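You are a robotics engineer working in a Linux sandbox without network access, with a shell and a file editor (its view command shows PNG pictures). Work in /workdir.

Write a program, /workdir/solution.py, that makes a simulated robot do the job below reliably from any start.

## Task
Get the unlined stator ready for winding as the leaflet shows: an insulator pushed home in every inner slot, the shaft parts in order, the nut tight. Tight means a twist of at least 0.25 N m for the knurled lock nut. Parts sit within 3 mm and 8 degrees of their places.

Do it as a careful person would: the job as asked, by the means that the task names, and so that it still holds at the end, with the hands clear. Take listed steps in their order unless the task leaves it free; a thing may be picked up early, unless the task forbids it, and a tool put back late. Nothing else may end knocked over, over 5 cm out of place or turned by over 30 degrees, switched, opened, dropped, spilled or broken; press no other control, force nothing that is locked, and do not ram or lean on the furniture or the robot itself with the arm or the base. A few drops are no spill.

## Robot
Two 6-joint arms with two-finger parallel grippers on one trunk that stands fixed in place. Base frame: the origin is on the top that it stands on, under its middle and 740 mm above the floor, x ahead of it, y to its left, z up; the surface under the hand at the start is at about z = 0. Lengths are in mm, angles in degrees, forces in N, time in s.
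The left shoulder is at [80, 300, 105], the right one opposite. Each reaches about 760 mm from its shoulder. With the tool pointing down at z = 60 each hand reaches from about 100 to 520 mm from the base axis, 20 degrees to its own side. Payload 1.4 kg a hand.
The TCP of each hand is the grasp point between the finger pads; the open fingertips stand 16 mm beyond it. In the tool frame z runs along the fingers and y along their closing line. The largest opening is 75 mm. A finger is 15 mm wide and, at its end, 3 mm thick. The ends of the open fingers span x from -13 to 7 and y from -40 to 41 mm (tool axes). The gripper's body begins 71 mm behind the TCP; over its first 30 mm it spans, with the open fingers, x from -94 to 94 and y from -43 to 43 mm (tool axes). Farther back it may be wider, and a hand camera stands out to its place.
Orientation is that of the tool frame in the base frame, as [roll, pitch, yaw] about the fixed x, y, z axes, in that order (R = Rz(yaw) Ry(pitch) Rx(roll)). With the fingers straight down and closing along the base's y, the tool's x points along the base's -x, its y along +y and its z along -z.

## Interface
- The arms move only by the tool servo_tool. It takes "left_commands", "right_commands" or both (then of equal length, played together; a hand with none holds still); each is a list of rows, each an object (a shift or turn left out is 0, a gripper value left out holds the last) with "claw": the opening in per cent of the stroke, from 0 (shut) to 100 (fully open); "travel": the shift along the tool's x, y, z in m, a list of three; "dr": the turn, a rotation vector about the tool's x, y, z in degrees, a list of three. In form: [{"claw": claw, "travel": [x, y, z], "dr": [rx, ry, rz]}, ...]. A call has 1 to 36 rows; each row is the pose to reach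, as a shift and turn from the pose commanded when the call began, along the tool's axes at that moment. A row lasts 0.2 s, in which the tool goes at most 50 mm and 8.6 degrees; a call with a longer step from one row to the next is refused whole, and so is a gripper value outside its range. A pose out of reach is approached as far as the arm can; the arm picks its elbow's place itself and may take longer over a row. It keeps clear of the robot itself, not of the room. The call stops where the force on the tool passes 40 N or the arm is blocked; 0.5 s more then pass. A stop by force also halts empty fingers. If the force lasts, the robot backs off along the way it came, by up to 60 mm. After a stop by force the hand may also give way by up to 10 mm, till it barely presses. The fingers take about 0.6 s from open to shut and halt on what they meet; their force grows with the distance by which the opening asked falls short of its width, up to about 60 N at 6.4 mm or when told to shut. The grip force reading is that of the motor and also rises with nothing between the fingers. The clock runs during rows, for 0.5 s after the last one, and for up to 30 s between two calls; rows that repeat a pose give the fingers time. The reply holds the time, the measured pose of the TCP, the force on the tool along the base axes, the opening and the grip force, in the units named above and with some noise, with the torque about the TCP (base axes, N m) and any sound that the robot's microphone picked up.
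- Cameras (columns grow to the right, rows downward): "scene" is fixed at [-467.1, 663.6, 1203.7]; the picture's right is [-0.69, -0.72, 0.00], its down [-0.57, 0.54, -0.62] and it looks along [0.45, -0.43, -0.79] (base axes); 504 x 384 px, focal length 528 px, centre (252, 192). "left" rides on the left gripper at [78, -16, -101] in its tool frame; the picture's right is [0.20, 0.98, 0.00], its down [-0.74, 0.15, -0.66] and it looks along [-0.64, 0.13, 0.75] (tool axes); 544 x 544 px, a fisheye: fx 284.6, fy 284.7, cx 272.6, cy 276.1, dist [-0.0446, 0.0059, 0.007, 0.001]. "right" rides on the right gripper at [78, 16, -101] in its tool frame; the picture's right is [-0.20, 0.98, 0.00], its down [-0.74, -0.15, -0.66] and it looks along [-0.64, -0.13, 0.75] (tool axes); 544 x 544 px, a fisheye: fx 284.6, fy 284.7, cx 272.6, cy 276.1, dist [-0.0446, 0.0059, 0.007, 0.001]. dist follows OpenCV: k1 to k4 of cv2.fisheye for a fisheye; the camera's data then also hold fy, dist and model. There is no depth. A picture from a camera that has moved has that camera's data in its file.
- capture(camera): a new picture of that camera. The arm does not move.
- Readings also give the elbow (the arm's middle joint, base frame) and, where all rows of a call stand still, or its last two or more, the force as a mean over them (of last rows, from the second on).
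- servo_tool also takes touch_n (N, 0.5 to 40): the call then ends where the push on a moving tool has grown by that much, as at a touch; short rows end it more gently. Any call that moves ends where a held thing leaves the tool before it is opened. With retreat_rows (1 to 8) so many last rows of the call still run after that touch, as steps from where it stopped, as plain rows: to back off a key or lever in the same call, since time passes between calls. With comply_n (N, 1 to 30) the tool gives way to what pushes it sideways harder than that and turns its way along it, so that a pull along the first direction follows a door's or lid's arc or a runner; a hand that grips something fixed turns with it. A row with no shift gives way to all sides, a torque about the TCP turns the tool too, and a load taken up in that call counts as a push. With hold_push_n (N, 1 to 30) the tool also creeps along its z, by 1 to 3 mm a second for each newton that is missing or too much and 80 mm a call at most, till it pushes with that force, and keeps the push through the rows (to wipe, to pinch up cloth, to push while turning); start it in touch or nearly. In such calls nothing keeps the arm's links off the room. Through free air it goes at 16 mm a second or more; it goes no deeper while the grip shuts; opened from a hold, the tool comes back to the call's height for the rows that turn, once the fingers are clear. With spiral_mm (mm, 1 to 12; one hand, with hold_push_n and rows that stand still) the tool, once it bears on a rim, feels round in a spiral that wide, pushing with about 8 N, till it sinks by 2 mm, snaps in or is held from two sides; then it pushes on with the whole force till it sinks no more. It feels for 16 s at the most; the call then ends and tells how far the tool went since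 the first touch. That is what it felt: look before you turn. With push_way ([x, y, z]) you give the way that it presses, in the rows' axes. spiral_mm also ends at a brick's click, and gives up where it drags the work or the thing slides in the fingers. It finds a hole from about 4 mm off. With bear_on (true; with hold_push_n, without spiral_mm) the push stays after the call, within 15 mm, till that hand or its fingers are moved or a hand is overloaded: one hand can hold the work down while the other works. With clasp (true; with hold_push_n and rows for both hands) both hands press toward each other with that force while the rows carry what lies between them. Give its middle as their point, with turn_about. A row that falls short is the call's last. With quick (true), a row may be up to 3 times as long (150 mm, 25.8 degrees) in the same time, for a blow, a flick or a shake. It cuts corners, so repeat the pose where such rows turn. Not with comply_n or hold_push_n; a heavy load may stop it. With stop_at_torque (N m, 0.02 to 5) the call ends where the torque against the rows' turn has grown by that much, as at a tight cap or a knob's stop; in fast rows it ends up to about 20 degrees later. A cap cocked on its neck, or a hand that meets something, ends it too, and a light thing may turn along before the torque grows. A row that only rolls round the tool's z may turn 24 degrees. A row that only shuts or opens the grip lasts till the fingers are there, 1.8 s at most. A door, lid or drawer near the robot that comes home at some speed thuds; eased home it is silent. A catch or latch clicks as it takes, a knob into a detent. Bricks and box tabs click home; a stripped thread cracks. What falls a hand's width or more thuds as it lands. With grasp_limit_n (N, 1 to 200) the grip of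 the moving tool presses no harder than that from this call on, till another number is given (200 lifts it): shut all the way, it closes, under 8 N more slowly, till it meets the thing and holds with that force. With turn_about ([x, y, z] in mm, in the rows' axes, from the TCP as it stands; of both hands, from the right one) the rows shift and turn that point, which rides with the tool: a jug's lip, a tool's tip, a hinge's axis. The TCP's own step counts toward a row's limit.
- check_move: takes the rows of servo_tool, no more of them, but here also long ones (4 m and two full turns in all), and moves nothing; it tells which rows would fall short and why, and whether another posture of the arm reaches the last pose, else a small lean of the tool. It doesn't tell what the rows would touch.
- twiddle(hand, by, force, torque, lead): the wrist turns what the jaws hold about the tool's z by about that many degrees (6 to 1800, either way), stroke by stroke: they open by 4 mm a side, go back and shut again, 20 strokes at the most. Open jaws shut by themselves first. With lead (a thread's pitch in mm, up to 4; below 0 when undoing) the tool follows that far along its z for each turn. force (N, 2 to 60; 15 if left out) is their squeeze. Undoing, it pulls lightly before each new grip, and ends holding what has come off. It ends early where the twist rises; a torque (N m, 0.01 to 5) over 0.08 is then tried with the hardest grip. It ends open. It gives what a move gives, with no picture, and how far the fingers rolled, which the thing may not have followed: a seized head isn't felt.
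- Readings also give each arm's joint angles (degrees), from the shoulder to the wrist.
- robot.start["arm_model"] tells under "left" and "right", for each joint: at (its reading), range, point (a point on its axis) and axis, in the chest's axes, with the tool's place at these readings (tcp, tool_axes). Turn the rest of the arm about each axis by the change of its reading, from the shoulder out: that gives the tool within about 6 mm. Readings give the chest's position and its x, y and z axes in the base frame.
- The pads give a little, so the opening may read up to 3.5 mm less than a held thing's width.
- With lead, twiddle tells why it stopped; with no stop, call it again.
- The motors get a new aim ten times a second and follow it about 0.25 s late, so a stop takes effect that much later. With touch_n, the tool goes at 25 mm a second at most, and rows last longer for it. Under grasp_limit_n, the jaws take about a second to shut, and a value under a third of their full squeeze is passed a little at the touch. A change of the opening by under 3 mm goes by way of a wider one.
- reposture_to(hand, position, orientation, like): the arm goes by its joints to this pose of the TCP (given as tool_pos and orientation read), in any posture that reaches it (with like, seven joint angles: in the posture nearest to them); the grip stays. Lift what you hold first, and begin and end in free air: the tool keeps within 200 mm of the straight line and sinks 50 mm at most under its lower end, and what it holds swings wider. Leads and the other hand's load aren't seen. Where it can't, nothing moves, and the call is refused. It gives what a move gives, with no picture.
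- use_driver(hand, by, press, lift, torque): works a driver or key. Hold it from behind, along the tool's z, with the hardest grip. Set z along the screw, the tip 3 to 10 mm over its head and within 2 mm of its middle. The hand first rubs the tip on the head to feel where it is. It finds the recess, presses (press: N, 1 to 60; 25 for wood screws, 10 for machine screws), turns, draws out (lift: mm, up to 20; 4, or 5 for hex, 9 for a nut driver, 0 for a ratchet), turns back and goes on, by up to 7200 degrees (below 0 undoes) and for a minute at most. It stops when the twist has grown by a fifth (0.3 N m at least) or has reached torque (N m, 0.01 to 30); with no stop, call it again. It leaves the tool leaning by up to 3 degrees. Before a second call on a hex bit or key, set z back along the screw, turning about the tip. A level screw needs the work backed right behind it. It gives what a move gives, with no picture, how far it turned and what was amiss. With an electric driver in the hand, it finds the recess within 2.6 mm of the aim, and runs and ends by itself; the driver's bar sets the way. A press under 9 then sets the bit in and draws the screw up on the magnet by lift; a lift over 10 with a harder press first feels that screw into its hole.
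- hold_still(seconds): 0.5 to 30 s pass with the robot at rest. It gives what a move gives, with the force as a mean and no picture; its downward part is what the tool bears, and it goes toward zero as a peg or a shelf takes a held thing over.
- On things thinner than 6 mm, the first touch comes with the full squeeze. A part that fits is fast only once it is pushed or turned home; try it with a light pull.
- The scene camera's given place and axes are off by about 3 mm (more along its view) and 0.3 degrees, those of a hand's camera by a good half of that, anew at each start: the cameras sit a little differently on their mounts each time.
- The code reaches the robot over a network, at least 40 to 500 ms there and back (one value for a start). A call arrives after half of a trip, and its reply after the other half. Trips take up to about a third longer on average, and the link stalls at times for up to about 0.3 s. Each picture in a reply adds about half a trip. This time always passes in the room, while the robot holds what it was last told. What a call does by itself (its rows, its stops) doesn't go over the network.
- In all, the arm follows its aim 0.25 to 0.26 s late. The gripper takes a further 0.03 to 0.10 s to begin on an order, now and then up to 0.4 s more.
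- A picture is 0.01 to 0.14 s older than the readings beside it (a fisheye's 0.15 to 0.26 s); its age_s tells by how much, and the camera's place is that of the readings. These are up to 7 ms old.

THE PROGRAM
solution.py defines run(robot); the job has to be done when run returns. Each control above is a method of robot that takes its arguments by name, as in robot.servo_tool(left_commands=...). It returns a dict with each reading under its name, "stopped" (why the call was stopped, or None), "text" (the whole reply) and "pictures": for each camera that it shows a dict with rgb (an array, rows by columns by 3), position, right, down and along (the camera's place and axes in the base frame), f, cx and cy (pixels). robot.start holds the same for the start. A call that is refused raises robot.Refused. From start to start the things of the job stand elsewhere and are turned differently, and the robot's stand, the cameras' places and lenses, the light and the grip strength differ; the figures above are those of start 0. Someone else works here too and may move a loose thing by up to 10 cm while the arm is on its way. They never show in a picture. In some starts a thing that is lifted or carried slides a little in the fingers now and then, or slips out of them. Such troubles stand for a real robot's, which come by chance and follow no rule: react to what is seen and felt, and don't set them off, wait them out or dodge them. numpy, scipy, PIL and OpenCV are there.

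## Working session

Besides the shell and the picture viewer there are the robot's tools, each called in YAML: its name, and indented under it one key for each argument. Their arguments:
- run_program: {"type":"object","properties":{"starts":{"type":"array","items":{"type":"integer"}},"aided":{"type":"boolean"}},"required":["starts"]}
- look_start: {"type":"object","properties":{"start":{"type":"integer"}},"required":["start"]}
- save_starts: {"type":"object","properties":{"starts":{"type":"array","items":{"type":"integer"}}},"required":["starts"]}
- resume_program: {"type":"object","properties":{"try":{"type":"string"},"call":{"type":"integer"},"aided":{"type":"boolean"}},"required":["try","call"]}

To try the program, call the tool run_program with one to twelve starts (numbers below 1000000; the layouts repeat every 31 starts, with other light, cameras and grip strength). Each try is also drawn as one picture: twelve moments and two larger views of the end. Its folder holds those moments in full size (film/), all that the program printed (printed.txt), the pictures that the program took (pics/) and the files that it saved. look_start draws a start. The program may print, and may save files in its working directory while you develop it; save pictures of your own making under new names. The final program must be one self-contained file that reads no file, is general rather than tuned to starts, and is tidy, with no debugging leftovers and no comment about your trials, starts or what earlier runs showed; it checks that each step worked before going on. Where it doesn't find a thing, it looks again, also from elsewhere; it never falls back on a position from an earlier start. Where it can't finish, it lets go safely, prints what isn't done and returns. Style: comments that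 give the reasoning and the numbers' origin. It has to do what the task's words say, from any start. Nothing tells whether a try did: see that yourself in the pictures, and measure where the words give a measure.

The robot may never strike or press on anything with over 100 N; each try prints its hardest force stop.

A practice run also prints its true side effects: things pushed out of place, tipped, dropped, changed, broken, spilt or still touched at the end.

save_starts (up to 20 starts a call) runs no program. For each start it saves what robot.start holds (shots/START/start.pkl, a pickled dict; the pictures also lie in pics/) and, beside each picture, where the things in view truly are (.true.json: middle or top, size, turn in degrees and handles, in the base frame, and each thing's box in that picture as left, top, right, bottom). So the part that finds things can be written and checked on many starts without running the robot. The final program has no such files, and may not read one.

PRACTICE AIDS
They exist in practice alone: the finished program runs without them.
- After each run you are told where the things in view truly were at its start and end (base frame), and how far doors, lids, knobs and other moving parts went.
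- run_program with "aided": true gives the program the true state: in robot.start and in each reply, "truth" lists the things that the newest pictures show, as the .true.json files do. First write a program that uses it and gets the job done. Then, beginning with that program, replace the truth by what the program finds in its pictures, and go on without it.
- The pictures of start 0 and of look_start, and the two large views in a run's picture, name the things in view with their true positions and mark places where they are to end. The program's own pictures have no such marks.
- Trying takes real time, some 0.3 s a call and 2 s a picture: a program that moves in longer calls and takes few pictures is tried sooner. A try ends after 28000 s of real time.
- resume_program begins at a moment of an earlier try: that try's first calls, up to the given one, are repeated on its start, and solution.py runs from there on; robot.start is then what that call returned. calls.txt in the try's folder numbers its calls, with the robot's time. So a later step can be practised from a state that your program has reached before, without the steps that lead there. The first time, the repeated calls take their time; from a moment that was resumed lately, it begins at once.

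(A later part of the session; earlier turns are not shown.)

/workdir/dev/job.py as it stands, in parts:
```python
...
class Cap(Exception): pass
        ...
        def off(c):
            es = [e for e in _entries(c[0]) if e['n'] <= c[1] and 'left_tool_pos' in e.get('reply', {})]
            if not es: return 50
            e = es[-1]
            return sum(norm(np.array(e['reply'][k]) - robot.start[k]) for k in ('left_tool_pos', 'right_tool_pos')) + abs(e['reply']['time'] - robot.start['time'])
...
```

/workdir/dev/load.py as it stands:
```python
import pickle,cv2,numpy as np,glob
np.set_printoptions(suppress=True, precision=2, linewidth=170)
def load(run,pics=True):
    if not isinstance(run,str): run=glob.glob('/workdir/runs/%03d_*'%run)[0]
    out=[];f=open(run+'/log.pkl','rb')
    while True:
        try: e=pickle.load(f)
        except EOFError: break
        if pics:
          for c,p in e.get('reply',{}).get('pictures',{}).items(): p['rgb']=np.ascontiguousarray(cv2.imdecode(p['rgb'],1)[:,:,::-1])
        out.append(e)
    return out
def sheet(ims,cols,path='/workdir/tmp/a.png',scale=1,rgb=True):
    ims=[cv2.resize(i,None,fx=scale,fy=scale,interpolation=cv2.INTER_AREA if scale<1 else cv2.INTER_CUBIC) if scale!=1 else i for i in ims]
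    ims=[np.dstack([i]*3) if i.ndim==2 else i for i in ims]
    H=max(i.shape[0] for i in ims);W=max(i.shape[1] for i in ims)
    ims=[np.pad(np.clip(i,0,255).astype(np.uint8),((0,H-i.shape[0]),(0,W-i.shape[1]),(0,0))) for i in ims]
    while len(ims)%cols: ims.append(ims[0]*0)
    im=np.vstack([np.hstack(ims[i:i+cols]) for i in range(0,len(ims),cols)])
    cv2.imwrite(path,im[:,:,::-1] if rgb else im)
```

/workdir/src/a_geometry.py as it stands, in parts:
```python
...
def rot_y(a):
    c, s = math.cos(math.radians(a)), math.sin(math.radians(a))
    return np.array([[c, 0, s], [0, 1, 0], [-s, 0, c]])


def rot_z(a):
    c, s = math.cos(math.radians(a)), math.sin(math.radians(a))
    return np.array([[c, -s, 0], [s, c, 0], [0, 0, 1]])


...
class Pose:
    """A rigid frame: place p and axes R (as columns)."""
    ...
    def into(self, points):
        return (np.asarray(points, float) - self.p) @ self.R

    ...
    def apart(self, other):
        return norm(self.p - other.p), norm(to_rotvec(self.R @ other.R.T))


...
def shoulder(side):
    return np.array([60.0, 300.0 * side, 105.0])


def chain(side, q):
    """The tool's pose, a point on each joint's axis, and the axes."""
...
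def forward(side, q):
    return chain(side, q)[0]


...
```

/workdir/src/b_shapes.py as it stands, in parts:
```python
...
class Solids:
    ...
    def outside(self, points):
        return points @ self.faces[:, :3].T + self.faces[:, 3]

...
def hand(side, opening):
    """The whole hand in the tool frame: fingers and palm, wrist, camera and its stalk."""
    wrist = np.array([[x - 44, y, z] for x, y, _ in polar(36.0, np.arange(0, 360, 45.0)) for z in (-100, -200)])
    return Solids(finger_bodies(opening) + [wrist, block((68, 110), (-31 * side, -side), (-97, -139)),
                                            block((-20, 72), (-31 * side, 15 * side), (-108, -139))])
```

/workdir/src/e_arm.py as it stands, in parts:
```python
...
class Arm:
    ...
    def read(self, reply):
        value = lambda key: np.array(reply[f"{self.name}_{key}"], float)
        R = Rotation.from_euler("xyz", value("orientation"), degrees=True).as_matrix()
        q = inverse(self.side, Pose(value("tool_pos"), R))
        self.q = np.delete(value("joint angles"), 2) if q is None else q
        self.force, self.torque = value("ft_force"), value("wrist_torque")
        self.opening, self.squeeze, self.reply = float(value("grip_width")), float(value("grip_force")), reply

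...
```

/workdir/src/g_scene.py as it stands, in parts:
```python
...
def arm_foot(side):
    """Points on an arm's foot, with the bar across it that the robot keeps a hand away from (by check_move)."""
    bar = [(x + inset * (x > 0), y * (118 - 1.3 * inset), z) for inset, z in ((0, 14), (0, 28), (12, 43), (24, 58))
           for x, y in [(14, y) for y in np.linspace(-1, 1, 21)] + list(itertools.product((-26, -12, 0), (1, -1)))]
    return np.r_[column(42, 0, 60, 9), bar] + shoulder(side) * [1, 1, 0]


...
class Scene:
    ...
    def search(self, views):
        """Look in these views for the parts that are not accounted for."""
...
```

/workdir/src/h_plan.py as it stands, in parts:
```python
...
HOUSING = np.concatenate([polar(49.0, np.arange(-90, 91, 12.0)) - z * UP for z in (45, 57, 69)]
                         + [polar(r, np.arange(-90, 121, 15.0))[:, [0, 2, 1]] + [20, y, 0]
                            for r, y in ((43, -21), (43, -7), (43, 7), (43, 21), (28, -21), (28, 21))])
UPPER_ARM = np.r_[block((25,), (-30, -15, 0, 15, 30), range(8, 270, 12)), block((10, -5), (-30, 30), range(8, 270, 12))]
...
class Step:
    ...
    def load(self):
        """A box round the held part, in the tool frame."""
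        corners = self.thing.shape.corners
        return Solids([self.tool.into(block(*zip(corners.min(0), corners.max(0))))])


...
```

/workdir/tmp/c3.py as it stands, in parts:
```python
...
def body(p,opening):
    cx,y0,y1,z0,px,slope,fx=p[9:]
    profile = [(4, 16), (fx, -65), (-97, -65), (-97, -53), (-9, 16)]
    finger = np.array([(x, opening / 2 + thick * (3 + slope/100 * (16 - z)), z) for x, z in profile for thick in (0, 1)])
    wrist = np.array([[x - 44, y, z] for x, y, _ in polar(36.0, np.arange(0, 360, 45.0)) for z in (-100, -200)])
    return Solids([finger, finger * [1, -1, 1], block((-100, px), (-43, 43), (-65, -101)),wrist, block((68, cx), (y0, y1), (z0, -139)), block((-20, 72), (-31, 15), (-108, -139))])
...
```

```bash
cd /workdir; cat dev/exp11.py tmp/pr3.py; cat tmp/pr1.py | head -40; python3 - <<'E'
import pickle,glob
P=pickle.load(open('/workdir/runs/025_start0/probe.pkl','rb')); print(len(P),P[:3])
print(sorted(int(r.split('start')[1])%31 for r in glob.glob('/workdir/runs/015*')))
print(sorted({int(r.split('start')[1].split('/')[0])%31 for r in glob.glob('/workdir/runs/02[47]*/state*')}))
E
```

```text
import re, pickle
def log(*a): pass
def run(robot):
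    rng = np.random.default_rng(1); out = []
    arms = [Arm(robot, 'left'), Arm(robot, 'right')]
    for arm in arms:
        arm.travel([raised(arm, arm.tool, h) for h in (25, 55, 85)] + [PARK])
    arm = arms[0]; arm.travel([np.r_[0, PARK[1:]]], 2)
    for opening in (28, 50):
        arm.claw = opening; arm.send([arm.command] * 4); n = 0
        origin = forward(1, arm.command).inv()
        while n < (520 if opening == 28 else 130):
            kind = rng.choice(3, p=[0.6, 0.25, 0.15])
            if kind == 0: az = rng.uniform(-95, 125); c = shoulder(1) * [1, 1, 0]; d = polar(1.0, az); rs = np.linspace(290, 70, 28)
            elif kind == 1: az = rng.uniform(-20, 95); c = np.zeros(3); d = polar(1.0, az); rs = np.linspace(250, 60, 28)
            else: az = rng.uniform(0, 80); c = shoulder(-1) * [1, 1, 0]; d = polar(1.0, az); rs = np.linspace(330, 90, 28)
            z = rng.choice([12, 30, 40, 70, 110, 160, 210]); lean = rng.choice([-33, -24, -12, 0, 8, 18, 34, 42]); R = rot_z(rng.uniform(0, 360)) @ rot_y(-lean) @ DOWN
            Q = []
            for r in rs:
                q = inverse(1, Pose(c + r * d + z * UP - R @ PINCH, R))
                if joint_room(q) < 1:
                    if Q: break
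                    continue
                Q.append(q)
            if len(Q) < 8: continue
            mid = np.r_[Q[0][0], 10, 85, 70, Q[0][4:]]
            Q = [arm.command + (mid - arm.command) * t for t in (.25, .5, .75, 1)] + [mid + (Q[0] - mid) * t for t in (.2, .4, .6, .8)] + Q
            rows = []
            for q in Q:
                step = origin * forward(1, q)
                rows.append({"travel": (step.p / 1000).tolist(), "dr": to_rotvec(step.R).tolist(), "claw": opening / 0.75})
            try: t = robot.check_move(left_commands=rows)['text']
            except robot.Refused as e: t = 'REFUSED ' + str(e)
            out.append((opening, kind, np.array(Q), t)); n += 1
    pickle.dump((out, arms[1].q), open('probe.pkl', 'wb'))
import sys,re,collections
exec(open('dev/off.py').read())
np.set_printoptions(suppress=True, precision=0, linewidth=200)
out,qr=pickle.load(open('runs/025_start0/probe.pkl','rb'))
arm=Arm.__new__(Arm); arm.side=1; arm.model=ArmModel(1,np.zeros(29)); arm.barred=[]
cases=[]
for op,kind,Q,t in out:
    m=re.search(r'\(row (\d+): ([^;]*)',t); k=int(m[1])-1 if m else len(Q); why=m[2] if m else 'ok'
    if k<9 or kind!=0: continue
    ok=[(forward(1,q),clearance(arm,q,op,ROBOT_POINTS)) for q in Q[max(8,k-4):k]]
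    bad=(forward(1,Q[k]),clearance(arm,Q[k],op,ROBOT_POINTS),Q[k]) if 'meet' in why else None
    cases.append((op,ok,bad))
def pts(x):
    x0,x1,w,h,x2,w2,H=x
    P=[]
    for t in np.linspace(0,1,5):
        ww=w+(w2-w)*t; xx=x1+(x2-x1)*t; z=h+(H-h)*t
        P+=[(xx,y,z) for y in np.linspace(-ww,ww,21)]+[(a,s*ww,z) for a in np.linspace(x0,xx,7) for s in (1,-1)]
    P+=[(x1,y,h/2) for y in np.linspace(-w,w,21)]+[(a,s*w,h/2) for a in np.linspace(x0,x1,7) for s in (1,-1)]
    return np.array(P)+[60,300,0]
def ev(x,v=False):
    P=pts(x); miss=0; cons=0; L=[]
    for op,ok,bad in cases:
        b=hand(1,op)
        for T,g in ok:
            if g>2.5: cons+=1/(1+math.exp(min(50,(b.gap(T.into(P))-2.5)/1.5)))
        if bad and bad[1]>2.5:
            g=min(bad[1],b.gap(bad[0].into(P))); miss+=1/(1+math.exp(min(50,-(g-2.5)/1.5)))
            if g>2.5: L.append((g,bad))
    if v:
        print('miss',miss,'cons',cons)
        for g,bad in L: T=bad[0]; print('%3.0f'%g,bad[2],'tcp',T.p,'back',T.out([-97,0,-60]),'cam',T.out([95,-16,-120]))
    return miss+0.3*cons
for x in ([-30,36,100,20,36,100,60],[-30,36,104,20,36,104,56],[-30,30,104,20,30,104,60],[-30,36,100,20,36,100,67],[-30,25,110,20,36,95,60],[-30,36,110,20,36,85,60]): print(x,ev(x))
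import sys,re,collections
exec(open('dev/off.py').read())
np.set_printoptions(suppress=True, precision=0, linewidth=200)
out,qr=pickle.load(open('runs/025_start0/probe.pkl','rb'))
class A: pass
arm=Arm.__new__(Arm); arm.side=1; arm.model=ArmModel(1,np.zeros(29)); arm.barred=[]
c=collections.Counter(); bad=[]; cons=[]
for op,kind,Q,t in out:
    m=re.search(r'\(row (\d+): ([^;]*)',t)
    k=int(m[1])-1 if m else len(Q); why=m[2] if m else 'ok'
    if t.startswith('REF'): c['ref']+=1; continue
    c[re.sub(r'\d+','N',why),k<8]+=1
    if k<8: continue
    g=[clearance(arm,q,op,ROBOT_POINTS) if forward(1,q).p[2]>0 else 99 for q in Q[8:k+1]]
    # without the bench
    if 'meet' in why and min(g)>2.5: bad.append((min(g),op,kind,Q[k],why,k))
    n=sum(x<2.5 for x in g[:k-8]); cons.append(n)
print(c); print(len(bad),'missed'); print('conservative rows',np.bincount(cons))
for g,op,kind,q,why,k in sorted(bad,key=lambda b:(b[2],b[3][0])):
    T,P,_=chain(1,q); print('%4.0f'%g,op,kind,k,q,'tcp',T.p,'back',T.out([-97,0,-60]),'cam',T.out([95,-16,-120]),'p4',P[3],'p5',P[4],why[-9:])
2 ([(28, 0, array([[ -23.14000067,   -5.78720233,   89.755     ,   79.22027479,
          95.95488059,  -28.18260463],
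       [ -46.63000133,   -0.52480156,   88.17      ,   76.14684986,
         101.34976118,  -56.77520926],
       [ -70.120002  ,    4.73759922,   86.585     ,   73.07342493,
         106.74464177,  -85.36781389],
       [ -93.61000267,   10.        ,   85.        ,   70.        ,
         112.13952236, -113.96041852],
       [ -93.61000267,    7.45031894,   95.95813713,   62.69002933,
         112.13952236, -113.96041852],
       [ -93.61000267,    4.90063787,  106.91627427,   55.38005867,
         112.13952236, -113.96041852],
       [ -93.61000267,    2.35095681,  117.8744114 ,   48.070088  ,
         112.13952236, -113.96041852],
       [ -93.61000267,   -0.19872426,  128.83254854,   40.76011734,
         112.13952236, -113.96041852],
       [ -93.61000267,   -2.74840532,  139.79068567,   33.45014667,
         112.13952236, -113.96041852],
       [ -92.87649443,   -4.39865318,  141.29542696,   33.89099922,
         112.25881878, -113.17873382],
       [ -92.09122031,   -6.06984324,  142.75876189,   34.41723798,
         112.38238295, -112.34042948],
       [ -91.24882879,   -7.76224702,  144.17924583,   35.03314482,
         112.51012415, -111.43952387],
       [ -90.34326029,   -9.47567467,  145.55523004,   35.74309905,
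         112.64184657, -110.46923251],
       [ -89.36763856,  -11.20934922,  146.88486398,   36.55150338,
         112.77721212, -109.42184505],
       [ -88.31414506,  -12.96175386,  148.1661016 ,   37.46268615,
         112.91569111, -108.28858375],
       [ -87.17387443,  -14.73044894,  149.39671308,   38.48077496,
         113.05649709, -107.0594422 ],
       [ -85.93666969,  -16.51185618,  150.57430407,   39.60953611,
         113.19850079, -105.72300371],
       [ -84.5909368 ,  -18.30100873,  151.69634424,   40.85217427,
         113.34011663, -104.26624095],
       [ -83.12344007,  -20.09126848,  152.76020768,   42.21108635,
         113.47915378, -102.67430159],
       [ -81.51908358,  -21.87401614,  153.76322732,   43.68756362,
         113.61262153, -100.93029033],
       [ -79.76068958,  -23.63832578,  154.70276561,   45.28143624,
         113.73647735,  -99.01506686],
       [ -77.82879442,  -25.37064465,  155.5763027 ,   46.99065474,
         113.84530503,  -96.90709369],
       [ -75.70149757,  -27.05451231,  156.38154195,   48.81080324,
         113.93191165,  -94.58238931],
       [ -73.35442202,  -28.67036981,  157.11652978,   50.73453953,
         113.98683867,  -92.01467323],
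       [ -70.76087695,  -30.19553147,  157.77978217,   52.7509592 ,
         113.99779746,  -89.17583146],
       [ -67.89235705,  -31.60441601,  158.37040291,   54.84488588,
         113.94907118,  -86.03688121],
       [ -64.71956521,  -32.86915484,  158.88816869,   56.9961041 ,
         113.82098002,  -82.5696624 ],
       [ -61.21419422,  -33.96070261,  159.33354385,   59.17858392,
         113.58959397,  -78.74950406],
       [ -57.35172125,  -34.85054538,  159.70757651,   61.3598112 ,
         113.22699361,  -74.55905768],
       [ -53.1154021 ,  -35.51300624,  160.01162704,   63.50044455,
         112.70249602,  -69.99328069],
       [ -48.50142311,  -35.92796122,  160.24690358,   65.5546613 ,
         111.98530077,  -65.06512232],
       [ -43.52470571,  -36.08351206,  160.41384406,   67.47167182,
         111.04883111,  -59.81081513],
       [ -38.22417918,  -35.97791598,  160.51148935,   69.19884837,
         109.87650386,  -54.29301232],
       [ -32.66567326,  -35.6200349 ,  160.53709501,   70.68657212,
         108.46776752,  -48.59979134],
       [ -26.94042589,  -35.02791953,  160.4862393 ,   71.89420846,
         106.84237675,  -42.83829147],
       [ -21.15807615,  -34.22584067,  160.35352789,   72.7958317 ,
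         105.04073964,  -37.12354911]]), "left hand would fall short: row 20, 21, 22, 23, 24, 25, 26, 27, 28, 29, 30, 31, 32, 33, 34, 35, 36 (row 20: the arm would meet the robot's body; short by 4.0 mm and 0.0 degrees; no clear posture reaches the last pose from here)"), (28, 0, array([[-2.29692600e+01, -5.78720233e+00,  8.97550000e+01,
         7.92202748e+01,  8.75973963e+01,  1.77893882e+01],
       [-4.62885199e+01, -5.24801555e-01,  8.81700000e+01,
         7.61468499e+01,  8.46347926e+01,  3.51687764e+01],
       [-6.96077799e+01,  4.73759922e+00,  8.65850000e+01,
         7.30734249e+01,  8.16721889e+01,  5.25481646e+01],
       [-9.29270399e+01,  1.00000000e+01,  8.50000000e+01,
         7.00000000e+01,  7.87095852e+01,  6.99275528e+01],
       [-9.29270399e+01,  1.08534392e+01,  9.10770021e+01,
         6.68879449e+01,  7.87095852e+01,  6.99275528e+01],
       [-9.29270399e+01,  1.17068783e+01,  9.71540042e+01,
         6.37758897e+01,  7.87095852e+01,  6.99275528e+01],
       [-9.29270399e+01,  1.25603175e+01,  1.03231006e+02,
         6.06638346e+01,  7.87095852e+01,  6.99275528e+01],
       [-9.29270399e+01,  1.34137566e+01,  1.09308008e+02,
         5.75517795e+01,  7.87095852e+01,  6.99275528e+01],
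       [-9.29270399e+01,  1.42671958e+01,  1.15385011e+02,
         5.44397243e+01,  7.87095852e+01,  6.99275528e+01],
       [-9.33174994e+01,  1.27135721e+01,  1.17362866e+02,
         5.40931444e+01,  7.87377113e+01,  6.95304415e+01],
       [-9.37290968e+01,  1.11565076e+01,  1.19298484e+02,
         5.37962211e+01,  7.87679306e+01,  6.91119172e+01],
       [-9.41635501e+01,  9.59418586e+00,  1.21193012e+02,
         5.35499226e+01,  7.88004614e+01,  6.86702482e+01],
       [-9.46227632e+01,  8.02484985e+00,  1.23047366e+02,
         5.33554160e+01,  7.88355511e+01,  6.82035173e+01],
       [-9.51088504e+01,  6.44679886e+00,  1.24862250e+02,
         5.32140591e+01,  7.88734810e+01,  6.77095966e+01],
       [-9.56241653e+01,  4.85838862e+00,  1.26638161e+02,
         5.31273930e+01,  7.89145716e+01,  6.71861191e+01],
       [-9.61713342e+01,  3.25803529e+00,  1.28375403e+02,
         5.30971336e+01,  7.89591897e+01,  6.66304458e+01],
       [-9.67532953e+01,  1.64422381e+00,  1.30074088e+02,
         5.31251619e+01,  7.90077561e+01,  6.60396271e+01],
       [-9.73733436e+01,  1.55210586e-02,  1.31734144e+02,
         5.32135110e+01,  7.90607551e+01,  6.54103581e+01],
       [-9.80351839e+01, -1.62940515e+00,  1.33355315e+02,
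         5.33643495e+01,  7.91187464e+01,  6.47389270e+01],
       [-9.87429930e+01, -3.29176047e+00,  1.34937167e+02,
         5.35799603e+01,  7.91823788e+01,  6.40211538e+01],
       [-9.95014919e+01, -4.97259041e+00,  1.36479084e+02,
         5.38627115e+01,  7.92524071e+01,  6.32523197e+01],
       [-1.00316031e+02, -6.67273740e+00,  1.37980271e+02,
         5.42150196e+01,  7.93297127e+01,  6.24270843e+01],
       [-1.01192691e+02, -8.39278667e+00,  1.39439754e+02,
         5.46393003e+01,  7.94153286e+01,  6.15393881e+01],
       [-1.02138398e+02, -1.01329992e+01,  1.40856382e+02,
         5.51379059e+01,  7.95104698e+01,  6.05823396e+01],
       [-1.03161062e+02, -1.18932295e+01,  1.42228830e+02,
         5.57130445e+01,  7.96165708e+01,  5.95480837e+01],
       [-1.04269736e+02, -1.36728257e+01,  1.43555597e+02,
         5.63666782e+01,  7.97353305e+01,  5.84276479e+01],
       [-1.05474802e+02, -1.54705105e+01,  1.44835023e+02,
         5.71003936e+01,  7.98687680e+01,  5.72107669e+01],
       [-1.06788184e+02, -1.72842392e+01,  1.46065288e+02,
         5.79152409e+01,  8.00192893e+01,  5.58856816e+01],
       [-1.08223586e+02, -1.91110349e+01,  1.47244432e+02,
         5.88115343e+01,  8.01897685e+01,  5.44389140e+01],
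       [-1.09796762e+02, -2.09467991e+01,  1.48370373e+02,
         5.97886058e+01,  8.03836436e+01,  5.28550217e+01],
       [-1.11525797e+02, -2.27860986e+01,  1.49440930e+02,
         6.08445053e+01,  8.06050290e+01,  5.11163413e+01],
       [-1.13431394e+02, -2.46219331e+01,  1.50453852e+02,
         6.19756384e+01,  8.08588421e+01,  4.92027388e+01],
       [-1.15537117e+02, -2.64454903e+01,  1.51406860e+02,
         6.31763333e+01,  8.11509395e+01,  4.70914018e+01],
       [-1.17869557e+02, -2.82459026e+01,  1.52297679e+02,
         6.44383309e+01,  8.14882489e+01,  4.47567316e+01],
       [-1.20458294e+02, -3.00100279e+01,  1.53124086e+02,
         6.57501968e+01,  8.18788713e+01,  4.21704285e+01],
       [-1.23335531e+02, -3.17222869e+01,  1.53883948e+02,
         6.70966665e+01,  8.23321055e+01,  3.93019147e+01]]), "left hand would fall short: row 28, 29, 30, 31, 32, 33, 34, 35, 36 (row 28: the arm would meet the robot's body; short by 4.0 mm and 0.0 degrees; no clear posture reaches the last pose from here)"), (28, 1, array([[ 12.31978852,  -5.78720233,  89.755     ,  79.22027479,
         90.42      ,  10.63113651],
       [ 24.28957705,  -0.52480156,  88.17      ,  76.14684986,
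         90.28      ,  20.85227301],
       [ 36.25936557,   4.73759922,  86.585     ,  73.07342493,
         90.14      ,  31.07340952],
       [ 48.22915409,  10.        ,  85.        ,  70.        ,
         90.        ,  41.29454602],
       [ 48.22915409,  11.00841766,  87.5067282 ,  69.48485414,
         90.        ,  41.29454602],
       [ 48.22915409,  12.01683532,  90.0134564 ,  68.96970828,
         90.        ,  41.29454602],
       [ 48.22915409,  13.02525298,  92.5201846 ,  68.45456242,
         90.        ,  41.29454602],
       [ 48.22915409,  14.03367064,  95.0269128 ,  67.93941655,
         90.        ,  41.29454602],
       [ 48.22915409,  15.04208831,  97.533641  ,  67.42427069,
         90.        ,  41.29454602],
       [ 49.27848174,  14.30687764,  98.46616554,  67.22695681,
         90.        ,  42.34387367],
       [ 50.34907596,  13.59774897,  99.35652821,  67.04572282,
         90.        ,  43.41446789],
       [ 51.44081956,  12.91511054, 100.20517036,  66.8797191 ,
         90.        ,  44.50621149],
       [ 52.5535293 ,  12.25941861, 101.01246705,  66.72811435,
         90.        ,  45.61892123],
       [ 53.6869516 ,  11.63117085, 101.77873473,  66.59009443,
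         90.        ,  46.75234353],
       [ 54.84075856,  11.03089985, 102.50423814,  66.46486201,
         90.        ,  47.90615049],
< truncated lines 262-40716 >
..., -82.92409661],
       [-49.22324691, -10.32923281, 110.80556094,  82.81741226,
        113.78617111, -81.87933053],
       [-48.20127274, -11.77124955, 111.96588727,  83.5480499 ,
        113.72345467, -80.76485924],
       [-47.10845794, -13.19296963, 113.07508902,  84.33880955,
        113.64756695, -79.57439997],
       [-45.93805646, -14.59224502, 114.1335608 ,  85.18945498,
        113.55622606, -78.30104753],
       [-44.68259051, -15.96657419, 115.14167429,  86.09954556,
        113.44674029, -76.93723072]]), 'every row is in reach'), (50, 1, array([[  24.89044611,   -5.78720233,   89.755     ,   79.22027479,
          97.98087071,  -28.72529609],
       [  49.43089222,   -0.52480156,   88.17      ,   76.14684986,
         105.40174142,  -57.86059218],
       [  73.97133833,    4.73759922,   86.585     ,   73.07342493,
         112.82261213,  -86.99588828],
       [  98.51178444,   10.        ,   85.        ,   70.        ,
         120.24348284, -116.13118437],
       [  98.51178444,    0.78415442,  100.15658891,   64.28343339,
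         120.24348284, -116.13118437],
       [  98.51178444,   -8.43169115,  115.31317782,   58.56686677,
         120.24348284, -116.13118437],
       [  98.51178444,  -17.64753673,  130.46976673,   52.85030016,
         120.24348284, -116.13118437],
       [  98.51178444,  -26.8633823 ,  145.62635564,   47.13373355,
         120.24348284, -116.13118437],
       [  98.51178444,  -36.07922788,  160.78294455,   41.41716693,
         120.24348284, -116.13118437],
       [ 100.81515326,  -33.65896903,  159.82558262,   41.27568058,
         120.77028195, -113.52850708],
       [ 102.93164847,  -31.28581116,  158.81997765,   41.1519855 ,
         121.20807867, -111.11294902],
       [ 104.8780024 ,  -28.96737258,  157.76890666,   41.05154543,
         121.57051821, -108.87273992],
       [ 106.66994858,  -26.70826381,  156.67501815,   40.97850891,
         121.86942164, -106.79560109],
       [ 108.32204102,  -24.5107788 ,  155.54080133,   40.93589831,
         122.11490917, -104.86925203],
       [ 109.8475879 ,  -22.37546968,  154.36856669,   40.92579579,
         122.31557183, -103.08175854],
       [ 111.25865954,  -20.30161103,  153.1604357 ,   40.94951615,
         122.47865949, -101.42175696],
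       [ 112.56614185,  -18.28756636,  151.91833729,   41.00776137,
         122.61026583,  -99.87858529],
       [ 113.77981523,  -16.33107201,  150.64400938,   41.10075457,
         122.71549972,  -98.44234734],
       [ 114.90844551,  -14.42945339,  149.33900374,   41.22835344,
         122.79863835,  -97.1039302 ],
       [ 115.95987831,  -12.57978716,  148.00469319,   41.39014459,
         122.86326058,  -95.85499064],
       [ 116.94113148,  -10.77902086,  146.64227995,   41.58552053,
         122.91236112,  -94.68792182],
       [ 117.85848253,   -9.02405965,  145.25280465,   41.81374188,
         122.94844727,  -93.59580847],
       [ 118.71754937,   -7.31182767,  143.83715531,   42.07398694,
         122.97362009,  -92.57237628],
       [ 119.52336374,   -5.63931032,  142.39607607,   42.36539064,
         122.98964221,  -91.61193931],
       [ 120.2804373 ,   -4.00358207,  140.93017534,   42.68707507,
         122.99799428,  -90.709348  ],
       [ 120.99282054,   -2.40182354,  139.43993316,   43.0381729 ,
         122.9999218 ,  -89.8599392 ],
       [ 121.66415517,   -0.83133063,  137.92570782,   43.41784542,
         122.996474  ,  -89.0594894 ],
       [ 122.29772039,    0.71048211,  136.38774145,   43.82529607,
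         122.988536  ,  -88.30417133]]), 'left hand would fall short: row 4, 5, 6, 7, 8, 9, 10, 11, 12, 13, 14, 15, 16, 17, 18, 19, 20, 21, 22, 23, 24, 25, 26, 27, 28 (row 4: joint 4 at its end (1 is at the shoulder); short by 139.0 mm and 255.0 degrees; no clear posture reaches the last pose from here)'), (50, 0, array([[ -8.04988986,  -5.78720233,  89.755     ,  79.22027479,
        100.71134001,  19.35438229],
       [-16.44977973,  -0.52480156,  88.17      ,  76.14684986,
        110.86268002,  38.29876458],
       [-24.84966959,   4.73759922,  86.585     ,  73.07342493,
        121.01402003,  57.24314687],
       [-33.24955945,  10.        ,  85.        ,  70.        ,
        131.16536005,  76.18752916],
       [-33.24955945,   8.42237613,  94.24900946,  63.49012021,
        131.16536005,  76.18752916],
       [-33.24955945,   6.84475226, 103.49801892,  56.98024042,
        131.16536005,  76.18752916],
       [-33.24955945,   5.2671284 , 112.74702838,  50.47036064,
        131.16536005,  76.18752916],
       [-33.24955945,   3.68950453, 121.99603785,  43.96048085,
        131.16536005,  76.18752916],
       [-33.24955945,   2.11188066, 131.24504731,  37.45060106,
        131.16536005,  76.18752916],
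       [-32.69792672,   0.56732236, 132.80801222,  37.90937186,
        131.25121724,  76.91183838],
       [-32.11144287,  -0.9861147 , 134.32932204,  38.45103564,
        131.33750701,  77.68394116],
       [-31.48683286,  -2.54839195, 135.80827411,  39.07939401,
        131.42371698,  78.5084191 ],
       [-30.82041808,  -4.11912584, 137.24401353,  39.79843284,
        131.50918931,  79.39040961],
       [-30.10805611,  -5.69751807, 138.63554323,  40.61229203,
        131.59308355,  80.33568271],
       [-29.34507027,  -7.28227315, 139.98173719,  41.5252248 ,
        131.67432959,  81.35072805],
       [-28.52616728,  -8.87150224, 141.28135818,  42.54154426,
        131.75156814,  82.442853  ],
       [-27.64534081, -10.46261248, 142.53308128,  43.66555402,
        131.82307508,  83.62029207],
       [-26.69575886, -12.05218195, 143.7355249 ,  44.90145972,
        131.8866654 ,  84.89232707],
       [-25.66963243, -13.63582129, 144.88729109,  46.25325713,
        131.9395712 ,  86.26941623],
       [-24.55806292, -15.20802481, 145.98701728,  47.72459196,
        131.97828653,  87.76332822],
       [-23.35086609, -16.76201622, 147.03344137,  49.3185851 ,
        131.99837081,  89.38727349],
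       [-22.03637102, -18.28959788, 148.02548198,  51.03761554,
        131.99420054,  91.15602038],
       [-20.60119404, -19.78101694, 148.96233491,  52.88305101,
        131.95865779,  93.08597539],
       [-19.02999084, -21.22486806, 149.84358525,  54.85491342,
        131.8827435 ,  95.19519588],
       [-17.30519517, -22.60806043, 150.66933153,  56.9514629 ,
        131.75510507,  97.5032884 ],
       [-15.4067619 , -23.91588558, 151.44031324,  59.16868045,
        131.56147366, 100.03112555],
       [-13.31194706, -25.13223196, 152.15802511,  61.49962748,
        131.28401944, 102.80029122],
       [-10.99518102, -26.23999846, 152.82478906,  63.93366272,
        130.90065914, 105.83214084],
       [ -8.42812583, -27.22175852, 153.44373928,  66.45551002,
        130.38439554, 109.14634987],
       [ -5.58005765, -28.06070886, 154.01865765,  69.04420244,
        129.70284134, 112.75883703],
       [ -2.41877818, -28.74189333, 154.55358395,  71.6719897 ,
        128.81818464, 116.67901561]]), "left hand would fall short: row 30, 31 (row 30: the arm would meet the robot's body; short by 4.0 mm and 0.0 degrees; no clear posture reaches the last pose from here)"), (50, 0, array([[  3.67696507,  -5.78720233,  89.755     ,  79.22027479,
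         84.7006187 ,  18.15555164],
       [  7.00393014,  -0.52480156,  88.17      ,  76.14684986,
         78.84123739,  35.90110327],
       [ 10.3308952 ,   4.73759922,  86.585     ,  73.07342493,
         72.98185609,  53.64665491],
       [ 13.65786027,  10.        ,  85.        ,  70.        ,
         67.12247478,  71.39220654],
       [ 13.65786027,  10.24960174,  89.97444074,  69.26738974,
         67.12247478,  71.39220654],
       [ 13.65786027,  10.49920347,  94.94888149,  68.53477949,
         67.12247478,  71.39220654],
       [ 13.65786027,  10.74880521,  99.92332223,  67.80216923,
         67.12247478,  71.39220654],
       [ 13.65786027,  10.99840694, 104.89776298,  67.06955897,
         67.12247478,  71.39220654],
       [ 13.65786027,  11.24800868, 109.87220372,  66.33694871,
         67.12247478,  71.39220654],
       [ 13.08645379,   9.73290336, 111.69973353,  66.26309035,
         67.19781486,  70.77759885],
       [ 12.48496336,   8.2233602 , 113.47871697,  66.24367011,
         67.27966308,  70.13137821],
       [ 11.85109262,   6.71854557, 115.21028259,  66.27913439,
         67.36872387,  69.45121901],
       [ 11.18232298,   5.21780442, 116.89533495,  66.3700268 ,
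         67.46579251,  68.73458325],
       [ 10.47588895,   3.72066611, 118.53457524,  66.51696395,
         67.57176852,  67.97869911],
       [  9.72875063,   2.22685391, 120.12851902,  66.72060962,
         67.68767098,  67.18053757],
       [  8.93756309,   0.73629837, 121.67751175,  66.98164668,
         67.81465632,  66.33678708],
       [  8.09864272,  -0.7508457 , 123.18174262,  67.30074551,
         67.95403878,  65.44382623],
       [  7.20792999,  -2.23417849, 124.64125716,  67.67852837,
         68.10731402,  64.49769473],
       [  6.26094907,  -3.71303085, 126.05596893,  68.11552831,
         68.27618618,  63.49406297],
       [  5.25276405,  -5.18643634, 127.42567068,  68.6121418 ,
         68.46259874,  62.42820065],
       [  4.17793248,  -6.65309988, 128.75004507,  69.16857363,
         68.66876963,  61.29494561],
       [  3.03045689,  -8.11136334, 130.02867529,  69.78477289,
         68.89723056,  60.08867396],
       [  1.80373577,  -9.55916855, 131.26105542,  70.46035838,
         69.15087073,  58.8032738 ],
       [  0.49051625, -10.99401853, 132.4466007 ,  71.19453208,
         69.43298442,  57.43212507],
       [ -0.9171481 , -12.41293804, 133.58465723,  71.98597899,
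         69.74732141,  55.96808976],
       [ -2.42792931, -13.81243512, 134.67451099,  72.83275176,
         70.09813849,  54.40351755],
       [ -4.05123964, -15.18846558, 135.71539526,  73.73213887,
         70.49024851,  52.73027411],
       [ -5.79721879, -16.53640337, 136.70649586,  74.68051558,
         70.9290621 ,  50.93980115],
       [ -7.67667994, -17.85102007, 137.64695277,  75.67317792,
         71.42061392,  49.02321964],
       [ -9.70099679, -19.1264778 , 138.53585696,  76.70416157,
         71.97156229,  46.97149014],
       [-11.88190854, -20.3563403 , 139.37224081,  77.76605057,
         72.58914643,  44.7756461 ],
       [-14.23121556, -21.53360734, 140.15506082,  78.84978477,
         73.28108067,  42.42711725],
       [-16.76033457, -22.65077794, 140.88317183,  79.94448098,
         74.05536009,  39.91815883],
       [-19.47968245, -23.69994681, 141.55529323,  81.0372911 ,
         74.91994878,  37.24239816],
       [-22.39786435, -24.67293747, 142.16997001,  82.11332982,
         75.88232247,  34.39549974],
       [-25.52065886, -25.56147255, 142.72553426,  83.15571547,
         76.94884558,  31.3759332 ]]), "left hand would fall short: row 32, 33, 34, 35, 36 (row 32: the arm would meet the robot's body; short by 3.0 mm and 0.0 degrees; no clear posture reaches the last pose from here)"), (50, 0, array([[-18.51517218,  -5.78720233,  89.755     ,  79.22027479,
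         91.92852538,  -7.14801086],
       [-37.38034435,  -0.52480156,  88.17      ,  76.14684986,
         93.29705076, -14.70602173],
       [-56.24551653,   4.73759922,  86.585     ,  73.07342493,
         94.66557615, -22.26403259],
       [-75.1106887 ,  10.        ,  85.        ,  70.        ,
         96.03410153, -29.82204346],
       [-75.1106887 ,  12.80139307,  87.57604802,  69.70092403,
         96.03410153, -29.82204346],
       [-75.1106887 ,  15.60278613,  90.15209604,  69.40184805,
         96.03410153, -29.82204346],
       [-75.1106887 ,  18.4041792 ,  92.72814405,  69.10277208,
         96.03410153, -29.82204346],
       [-75.1106887 ,  21.20557227,  95.30419207,  68.80369611,
         96.03410153, -29.82204346],
       [-75.1106887 ,  24.00696533,  97.88024009,  68.50462013,
         96.03410153, -29.82204346],
       [-74.9294775 ,  22.34496167, 100.26511345,  67.80053935,
         96.00138562, -29.64282238],
       [-74.73960295,  20.69498596, 102.58689228,  67.14831171,
         95.9670431 , -29.45505621],
       [-74.54043306,  19.05399809, 104.84970901,  66.54689363,
         95.93095098, -29.25812322],
       [-74.33127331,  17.41917954, 107.05711421,  65.99560568,
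         95.8929737 , -29.05134033],
       [-74.11135878,  15.78788844, 109.21216119,  65.49409335,
         95.85296149, -28.83395541],
       [-73.8798451 ,  14.15762302, 111.31747312,  65.04229684,
         95.8107485 , -28.60513843],
       [-73.63579793,  12.52599184, 113.37529648,  64.64042779,
         95.76615059, -28.36397113],
       [-73.37818077,  10.8906894 , 115.38754396,  64.28895137,
         95.71896282, -28.10943515],
       [-73.10584081,   9.2494761 , 117.35582872,  63.98857243,
         95.66895638, -27.84039815],
       [-72.81749222,   7.60016198, 119.28149196,  63.74022485,
         95.61587519, -27.55559754],
       [-72.51169673,   5.94059386, 121.16562482,  63.54506312,
         95.55943168, -27.25362146],
       [-72.18684059,   4.26864545, 123.00908572,  63.40445546,
         95.49930192, -26.93288631],
       [-71.84110734,   2.58221062, 124.81251382,  63.31997774,
         95.43511983, -26.59161016],
       [-71.47244544,   0.87919973, 126.5763394 ,  63.29340752,
         95.36647019, -26.22778119],
       [-71.07852957,  -0.84246061, 128.30079139,  63.32671732,
         95.29288033, -25.83911993],
       [-70.65671416,  -2.58482408, 129.98590272,  63.42206636,
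         95.21381003, -25.42303398],
       [-70.20397738,  -4.34991671, 131.63151374,  63.58178966,
         95.12863938, -24.9765634 ],
       [-69.71685311,  -6.13972389, 133.23727409,  63.80838325,
         95.03665393, -24.49631451],
       [-69.19134805,  -7.95617127, 134.80264339,  64.10448419,
         94.93702647, -23.97837914],
       [-68.62283996,  -9.80109825, 136.326891  ,  64.47284323,
         94.82879464, -23.41823563],
       [-68.00595219, -11.67622279, 137.80909542,  64.91628824,
         94.71083323, -22.8106268 ],
       [-67.33439785, -13.58309541, 139.24814353,  65.43767527,
         94.58181954, -22.14940838],
       [-66.60078519, -15.52304064, 140.64273037,  66.03982398,
         94.44019015, -21.4273599 ],
       [-65.79637295, -17.49708303, 141.99135988,  66.72543285,
         94.28408624, -20.63594692],
       [-64.91076083, -19.50585508, 143.29234746,  67.49696861,
         94.11128452, -19.76502034],
       [-63.93149565, -21.54948351, 144.54382485,  68.35652266,
         93.91910911, -18.80243381],
       [-62.84356706, -23.62745031, 145.74374848,  69.3056249 ,
         93.70431907, -17.73355382]]), "left hand would fall short: row 30, 31, 32, 33, 34, 35, 36 (row 30: the arm would meet the robot's body; short by 9.0 mm and 0.0 degrees; no clear posture reaches the last pose from here)")], array([-59.73972584, -10.44419577,  92.33069498,  81.4158391 ,
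        90.57478755,   0.24930892]))
[0, 1, 3, 4, 5, 6, 7, 8]
[0, 1, 3, 4, 5, 6, 7, 8, 9, 10, 12, 14, 16, 17, 19, 21, 22, 25, 29]
```

```bash
cd /workdir; export OMP_NUM_THREADS=1; cat > tmp/pr4.py <<'E'
import sys,re,collections
exec(open('dev/off.py').read())
np.set_printoptions(suppress=True, precision=0, linewidth=200)
def samples(path):
    out,qr=pickle.load(open(path,'rb')); B=[];OK=[]
    for op,kind,Q,t in out:
        m=re.search(r'\(row (\d+): ([^;]*); short by ([\d.]+) mm',t); k=int(m[1])-1 if m else len(Q)
        if k<9 or kind!=0 or t.startswith('REF'): continue
        OK+=[(op,q) for q in Q[max(8,k-5):k]]
        if m and 'meet' in m[2]:
            d=forward(1,Q[k]).apart(forward(1,Q[k-1]))[0]; B.append((op,Q[k]+(Q[k-1]-Q[k])*min(1,max(0,float(m[3])-1)/d)))
    return B,OK
def barred():
    R=[]
    for f in glob.glob('runs/027*/printed.txt'):
        for m in re.finditer(r'barred (\w+) \[(.*?)\]',open(f).read()): R.append((29,np.array(m[2].split(),float)))
    return R
def parts(op,q):
    T=chain(1,q)[0]; body=hand(1,op); F=Pose(shoulder(1),rot_z(-q[0]))
    res={}
    for name,P in (('foot',arm_foot(1)),('hous',F.out(HOUSING[:48])),('drum',F.out(HOUSING[48:])),('upper',F.out(UPPER_ARM@rot_y(q[1]).T+[20,0,0]))):
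        g=np.maximum.reduceat(body.outside(T.into(P)),body.firsts,1).min(0)
        for b,x in zip(('fing','fing','palm','wrist','cam','stalk'),g): res[name,b]=min(x,res.get((name,b),99))
    return res
if __name__=='__main__':
    B,OK=samples('runs/025_start0/probe.pkl'); G=collections.defaultdict(list)
    for op,q in B:
        r=parts(op,q); k=min(r,key=r.get); G[k].append(r[k])
    for k,v in sorted(G.items()): print(k,len(v),np.percentile(v,[0,10,50,90,100]))
    for op,q in barred():
        r=parts(op,q); k=sorted(r,key=r.get)[:2]; T=forward(1,q); print(q,[(x,round(r[x])) for x in k],Pose(shoulder(1),rot_z(-q[0])).into(T.out([[95,-16,-120]])))
E
python3 tmp/pr4.py
```

```text
('drum', 'cam') 30 [-13.  -8.  -5.   3.   7.]
('drum', 'fing') 55 [-1. -0.  3.  6.  9.]
('drum', 'palm') 52 [-11.  -4.  -0.   4.  10.]
('drum', 'stalk') 16 [-12. -11.  -3.   2.   7.]
('foot', 'cam') 4 [-8. -8. -5.  4.  7.]
('foot', 'fing') 68 [-4. -2.  3.  8. 99.]
('foot', 'palm') 4 [-4. -4. -3.  1.  2.]
('hous', 'cam') 3 [-14. -13.  -9.  -7.  -7.]
('upper', 'cam') 33 [-10.  -6.  -2.   4.  10.]
('upper', 'stalk') 1 [-7. -7. -7. -7. -7.]
[-16.  -1. 123.  80.  80.  -3.] [(('upper', 'cam'), 11), (('upper', 'stalk'), 41)] [[ 80. -17. 129.]]
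[-48.  -7. 140.  78.  76.  25.] [(('drum', 'fing'), -3), (('drum', 'palm'), 4)] [[ 55. -82. 113.]]
[ 24. -24. 140.  75.  97. -28.] [(('drum', 'fing'), 2), (('upper', 'cam'), 8)] [[ 11.  57. 102.]]
[ 82.  52.  19.  74. 109. -44.] [(('foot', 'fing'), 99), (('foot', 'palm'), 99)] [[400.  96. 163.]]
[  1. -33. 149.  66. 114. -98.] [(('drum', 'palm'), 5), (('drum', 'fing'), 7)] [[126. 147. 108.]]
[-24. -22. 135.  78.  86.  20.] [(('drum', 'fing'), 7), (('drum', 'palm'), 16)] [[ 25. -66. 115.]]
[ 34. -22. 138.  75.  86.  29.] [(('foot', 'fing'), 3), (('drum', 'fing'), 4)] [[ 33. -84. 100.]]
[ 30. -10. 136.  77.  82.  23.] [(('foot', 'fing'), 1), (('drum', 'fing'), 9)] [[ 55. -75. 110.]]
[ 40. -21. 138.  74.  87.  21.] [(('foot', 'fing'), -2), (('drum', 'fing'), 7)] [[ 26. -67.  96.]]
[ 37.  -8. 135.  76.  85.  17.] [(('foot', 'fing'), -2), (('drum', 'fing'), 12)] [[ 51. -60. 108.]]
[ 45. -36. 139.  75.  90.  29.] [(('drum', 'fing'), 2), (('foot', 'fing'), 7)] [[  7. -80.  93.]]
[ 27.  -1. 134.  78.  80.  20.] [(('foot', 'fing'), -1), (('drum', 'fing'), 11)] [[ 71. -69. 110.]]
[ 41. -37. 139.  76.  90.  37.] [(('drum', 'fing'), -1), (('foot', 'fing'), 7)] [[ 16. -96.  94.]]
[ 41. -37. 139.  76.  90.  37.] [(('drum', 'fing'), -1), (('foot', 'fing'), 7)] [[ 16. -96.  94.]]
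[ 45. -36. 139.  75.  90.  28.] [(('drum', 'fing'), 2), (('foot', 'fing'), 7)] [[  6. -78.  93.]]
[ 41. -37. 139.  76.  90.  37.] [(('drum', 'fing'), -1), (('foot', 'fing'), 7)] [[ 16. -96.  94.]]
[ 11. -17. 141.  76.  77.  36.] [(('foot', 'fing'), -1), (('drum', 'fing'), 0)] [[  49. -103.  106.]]
[-16. -37. 148.  70.  97.  91.] [(('drum', 'palm'), 4), (('drum', 'fing'), 6)] [[ 127. -132.   45.]]
```

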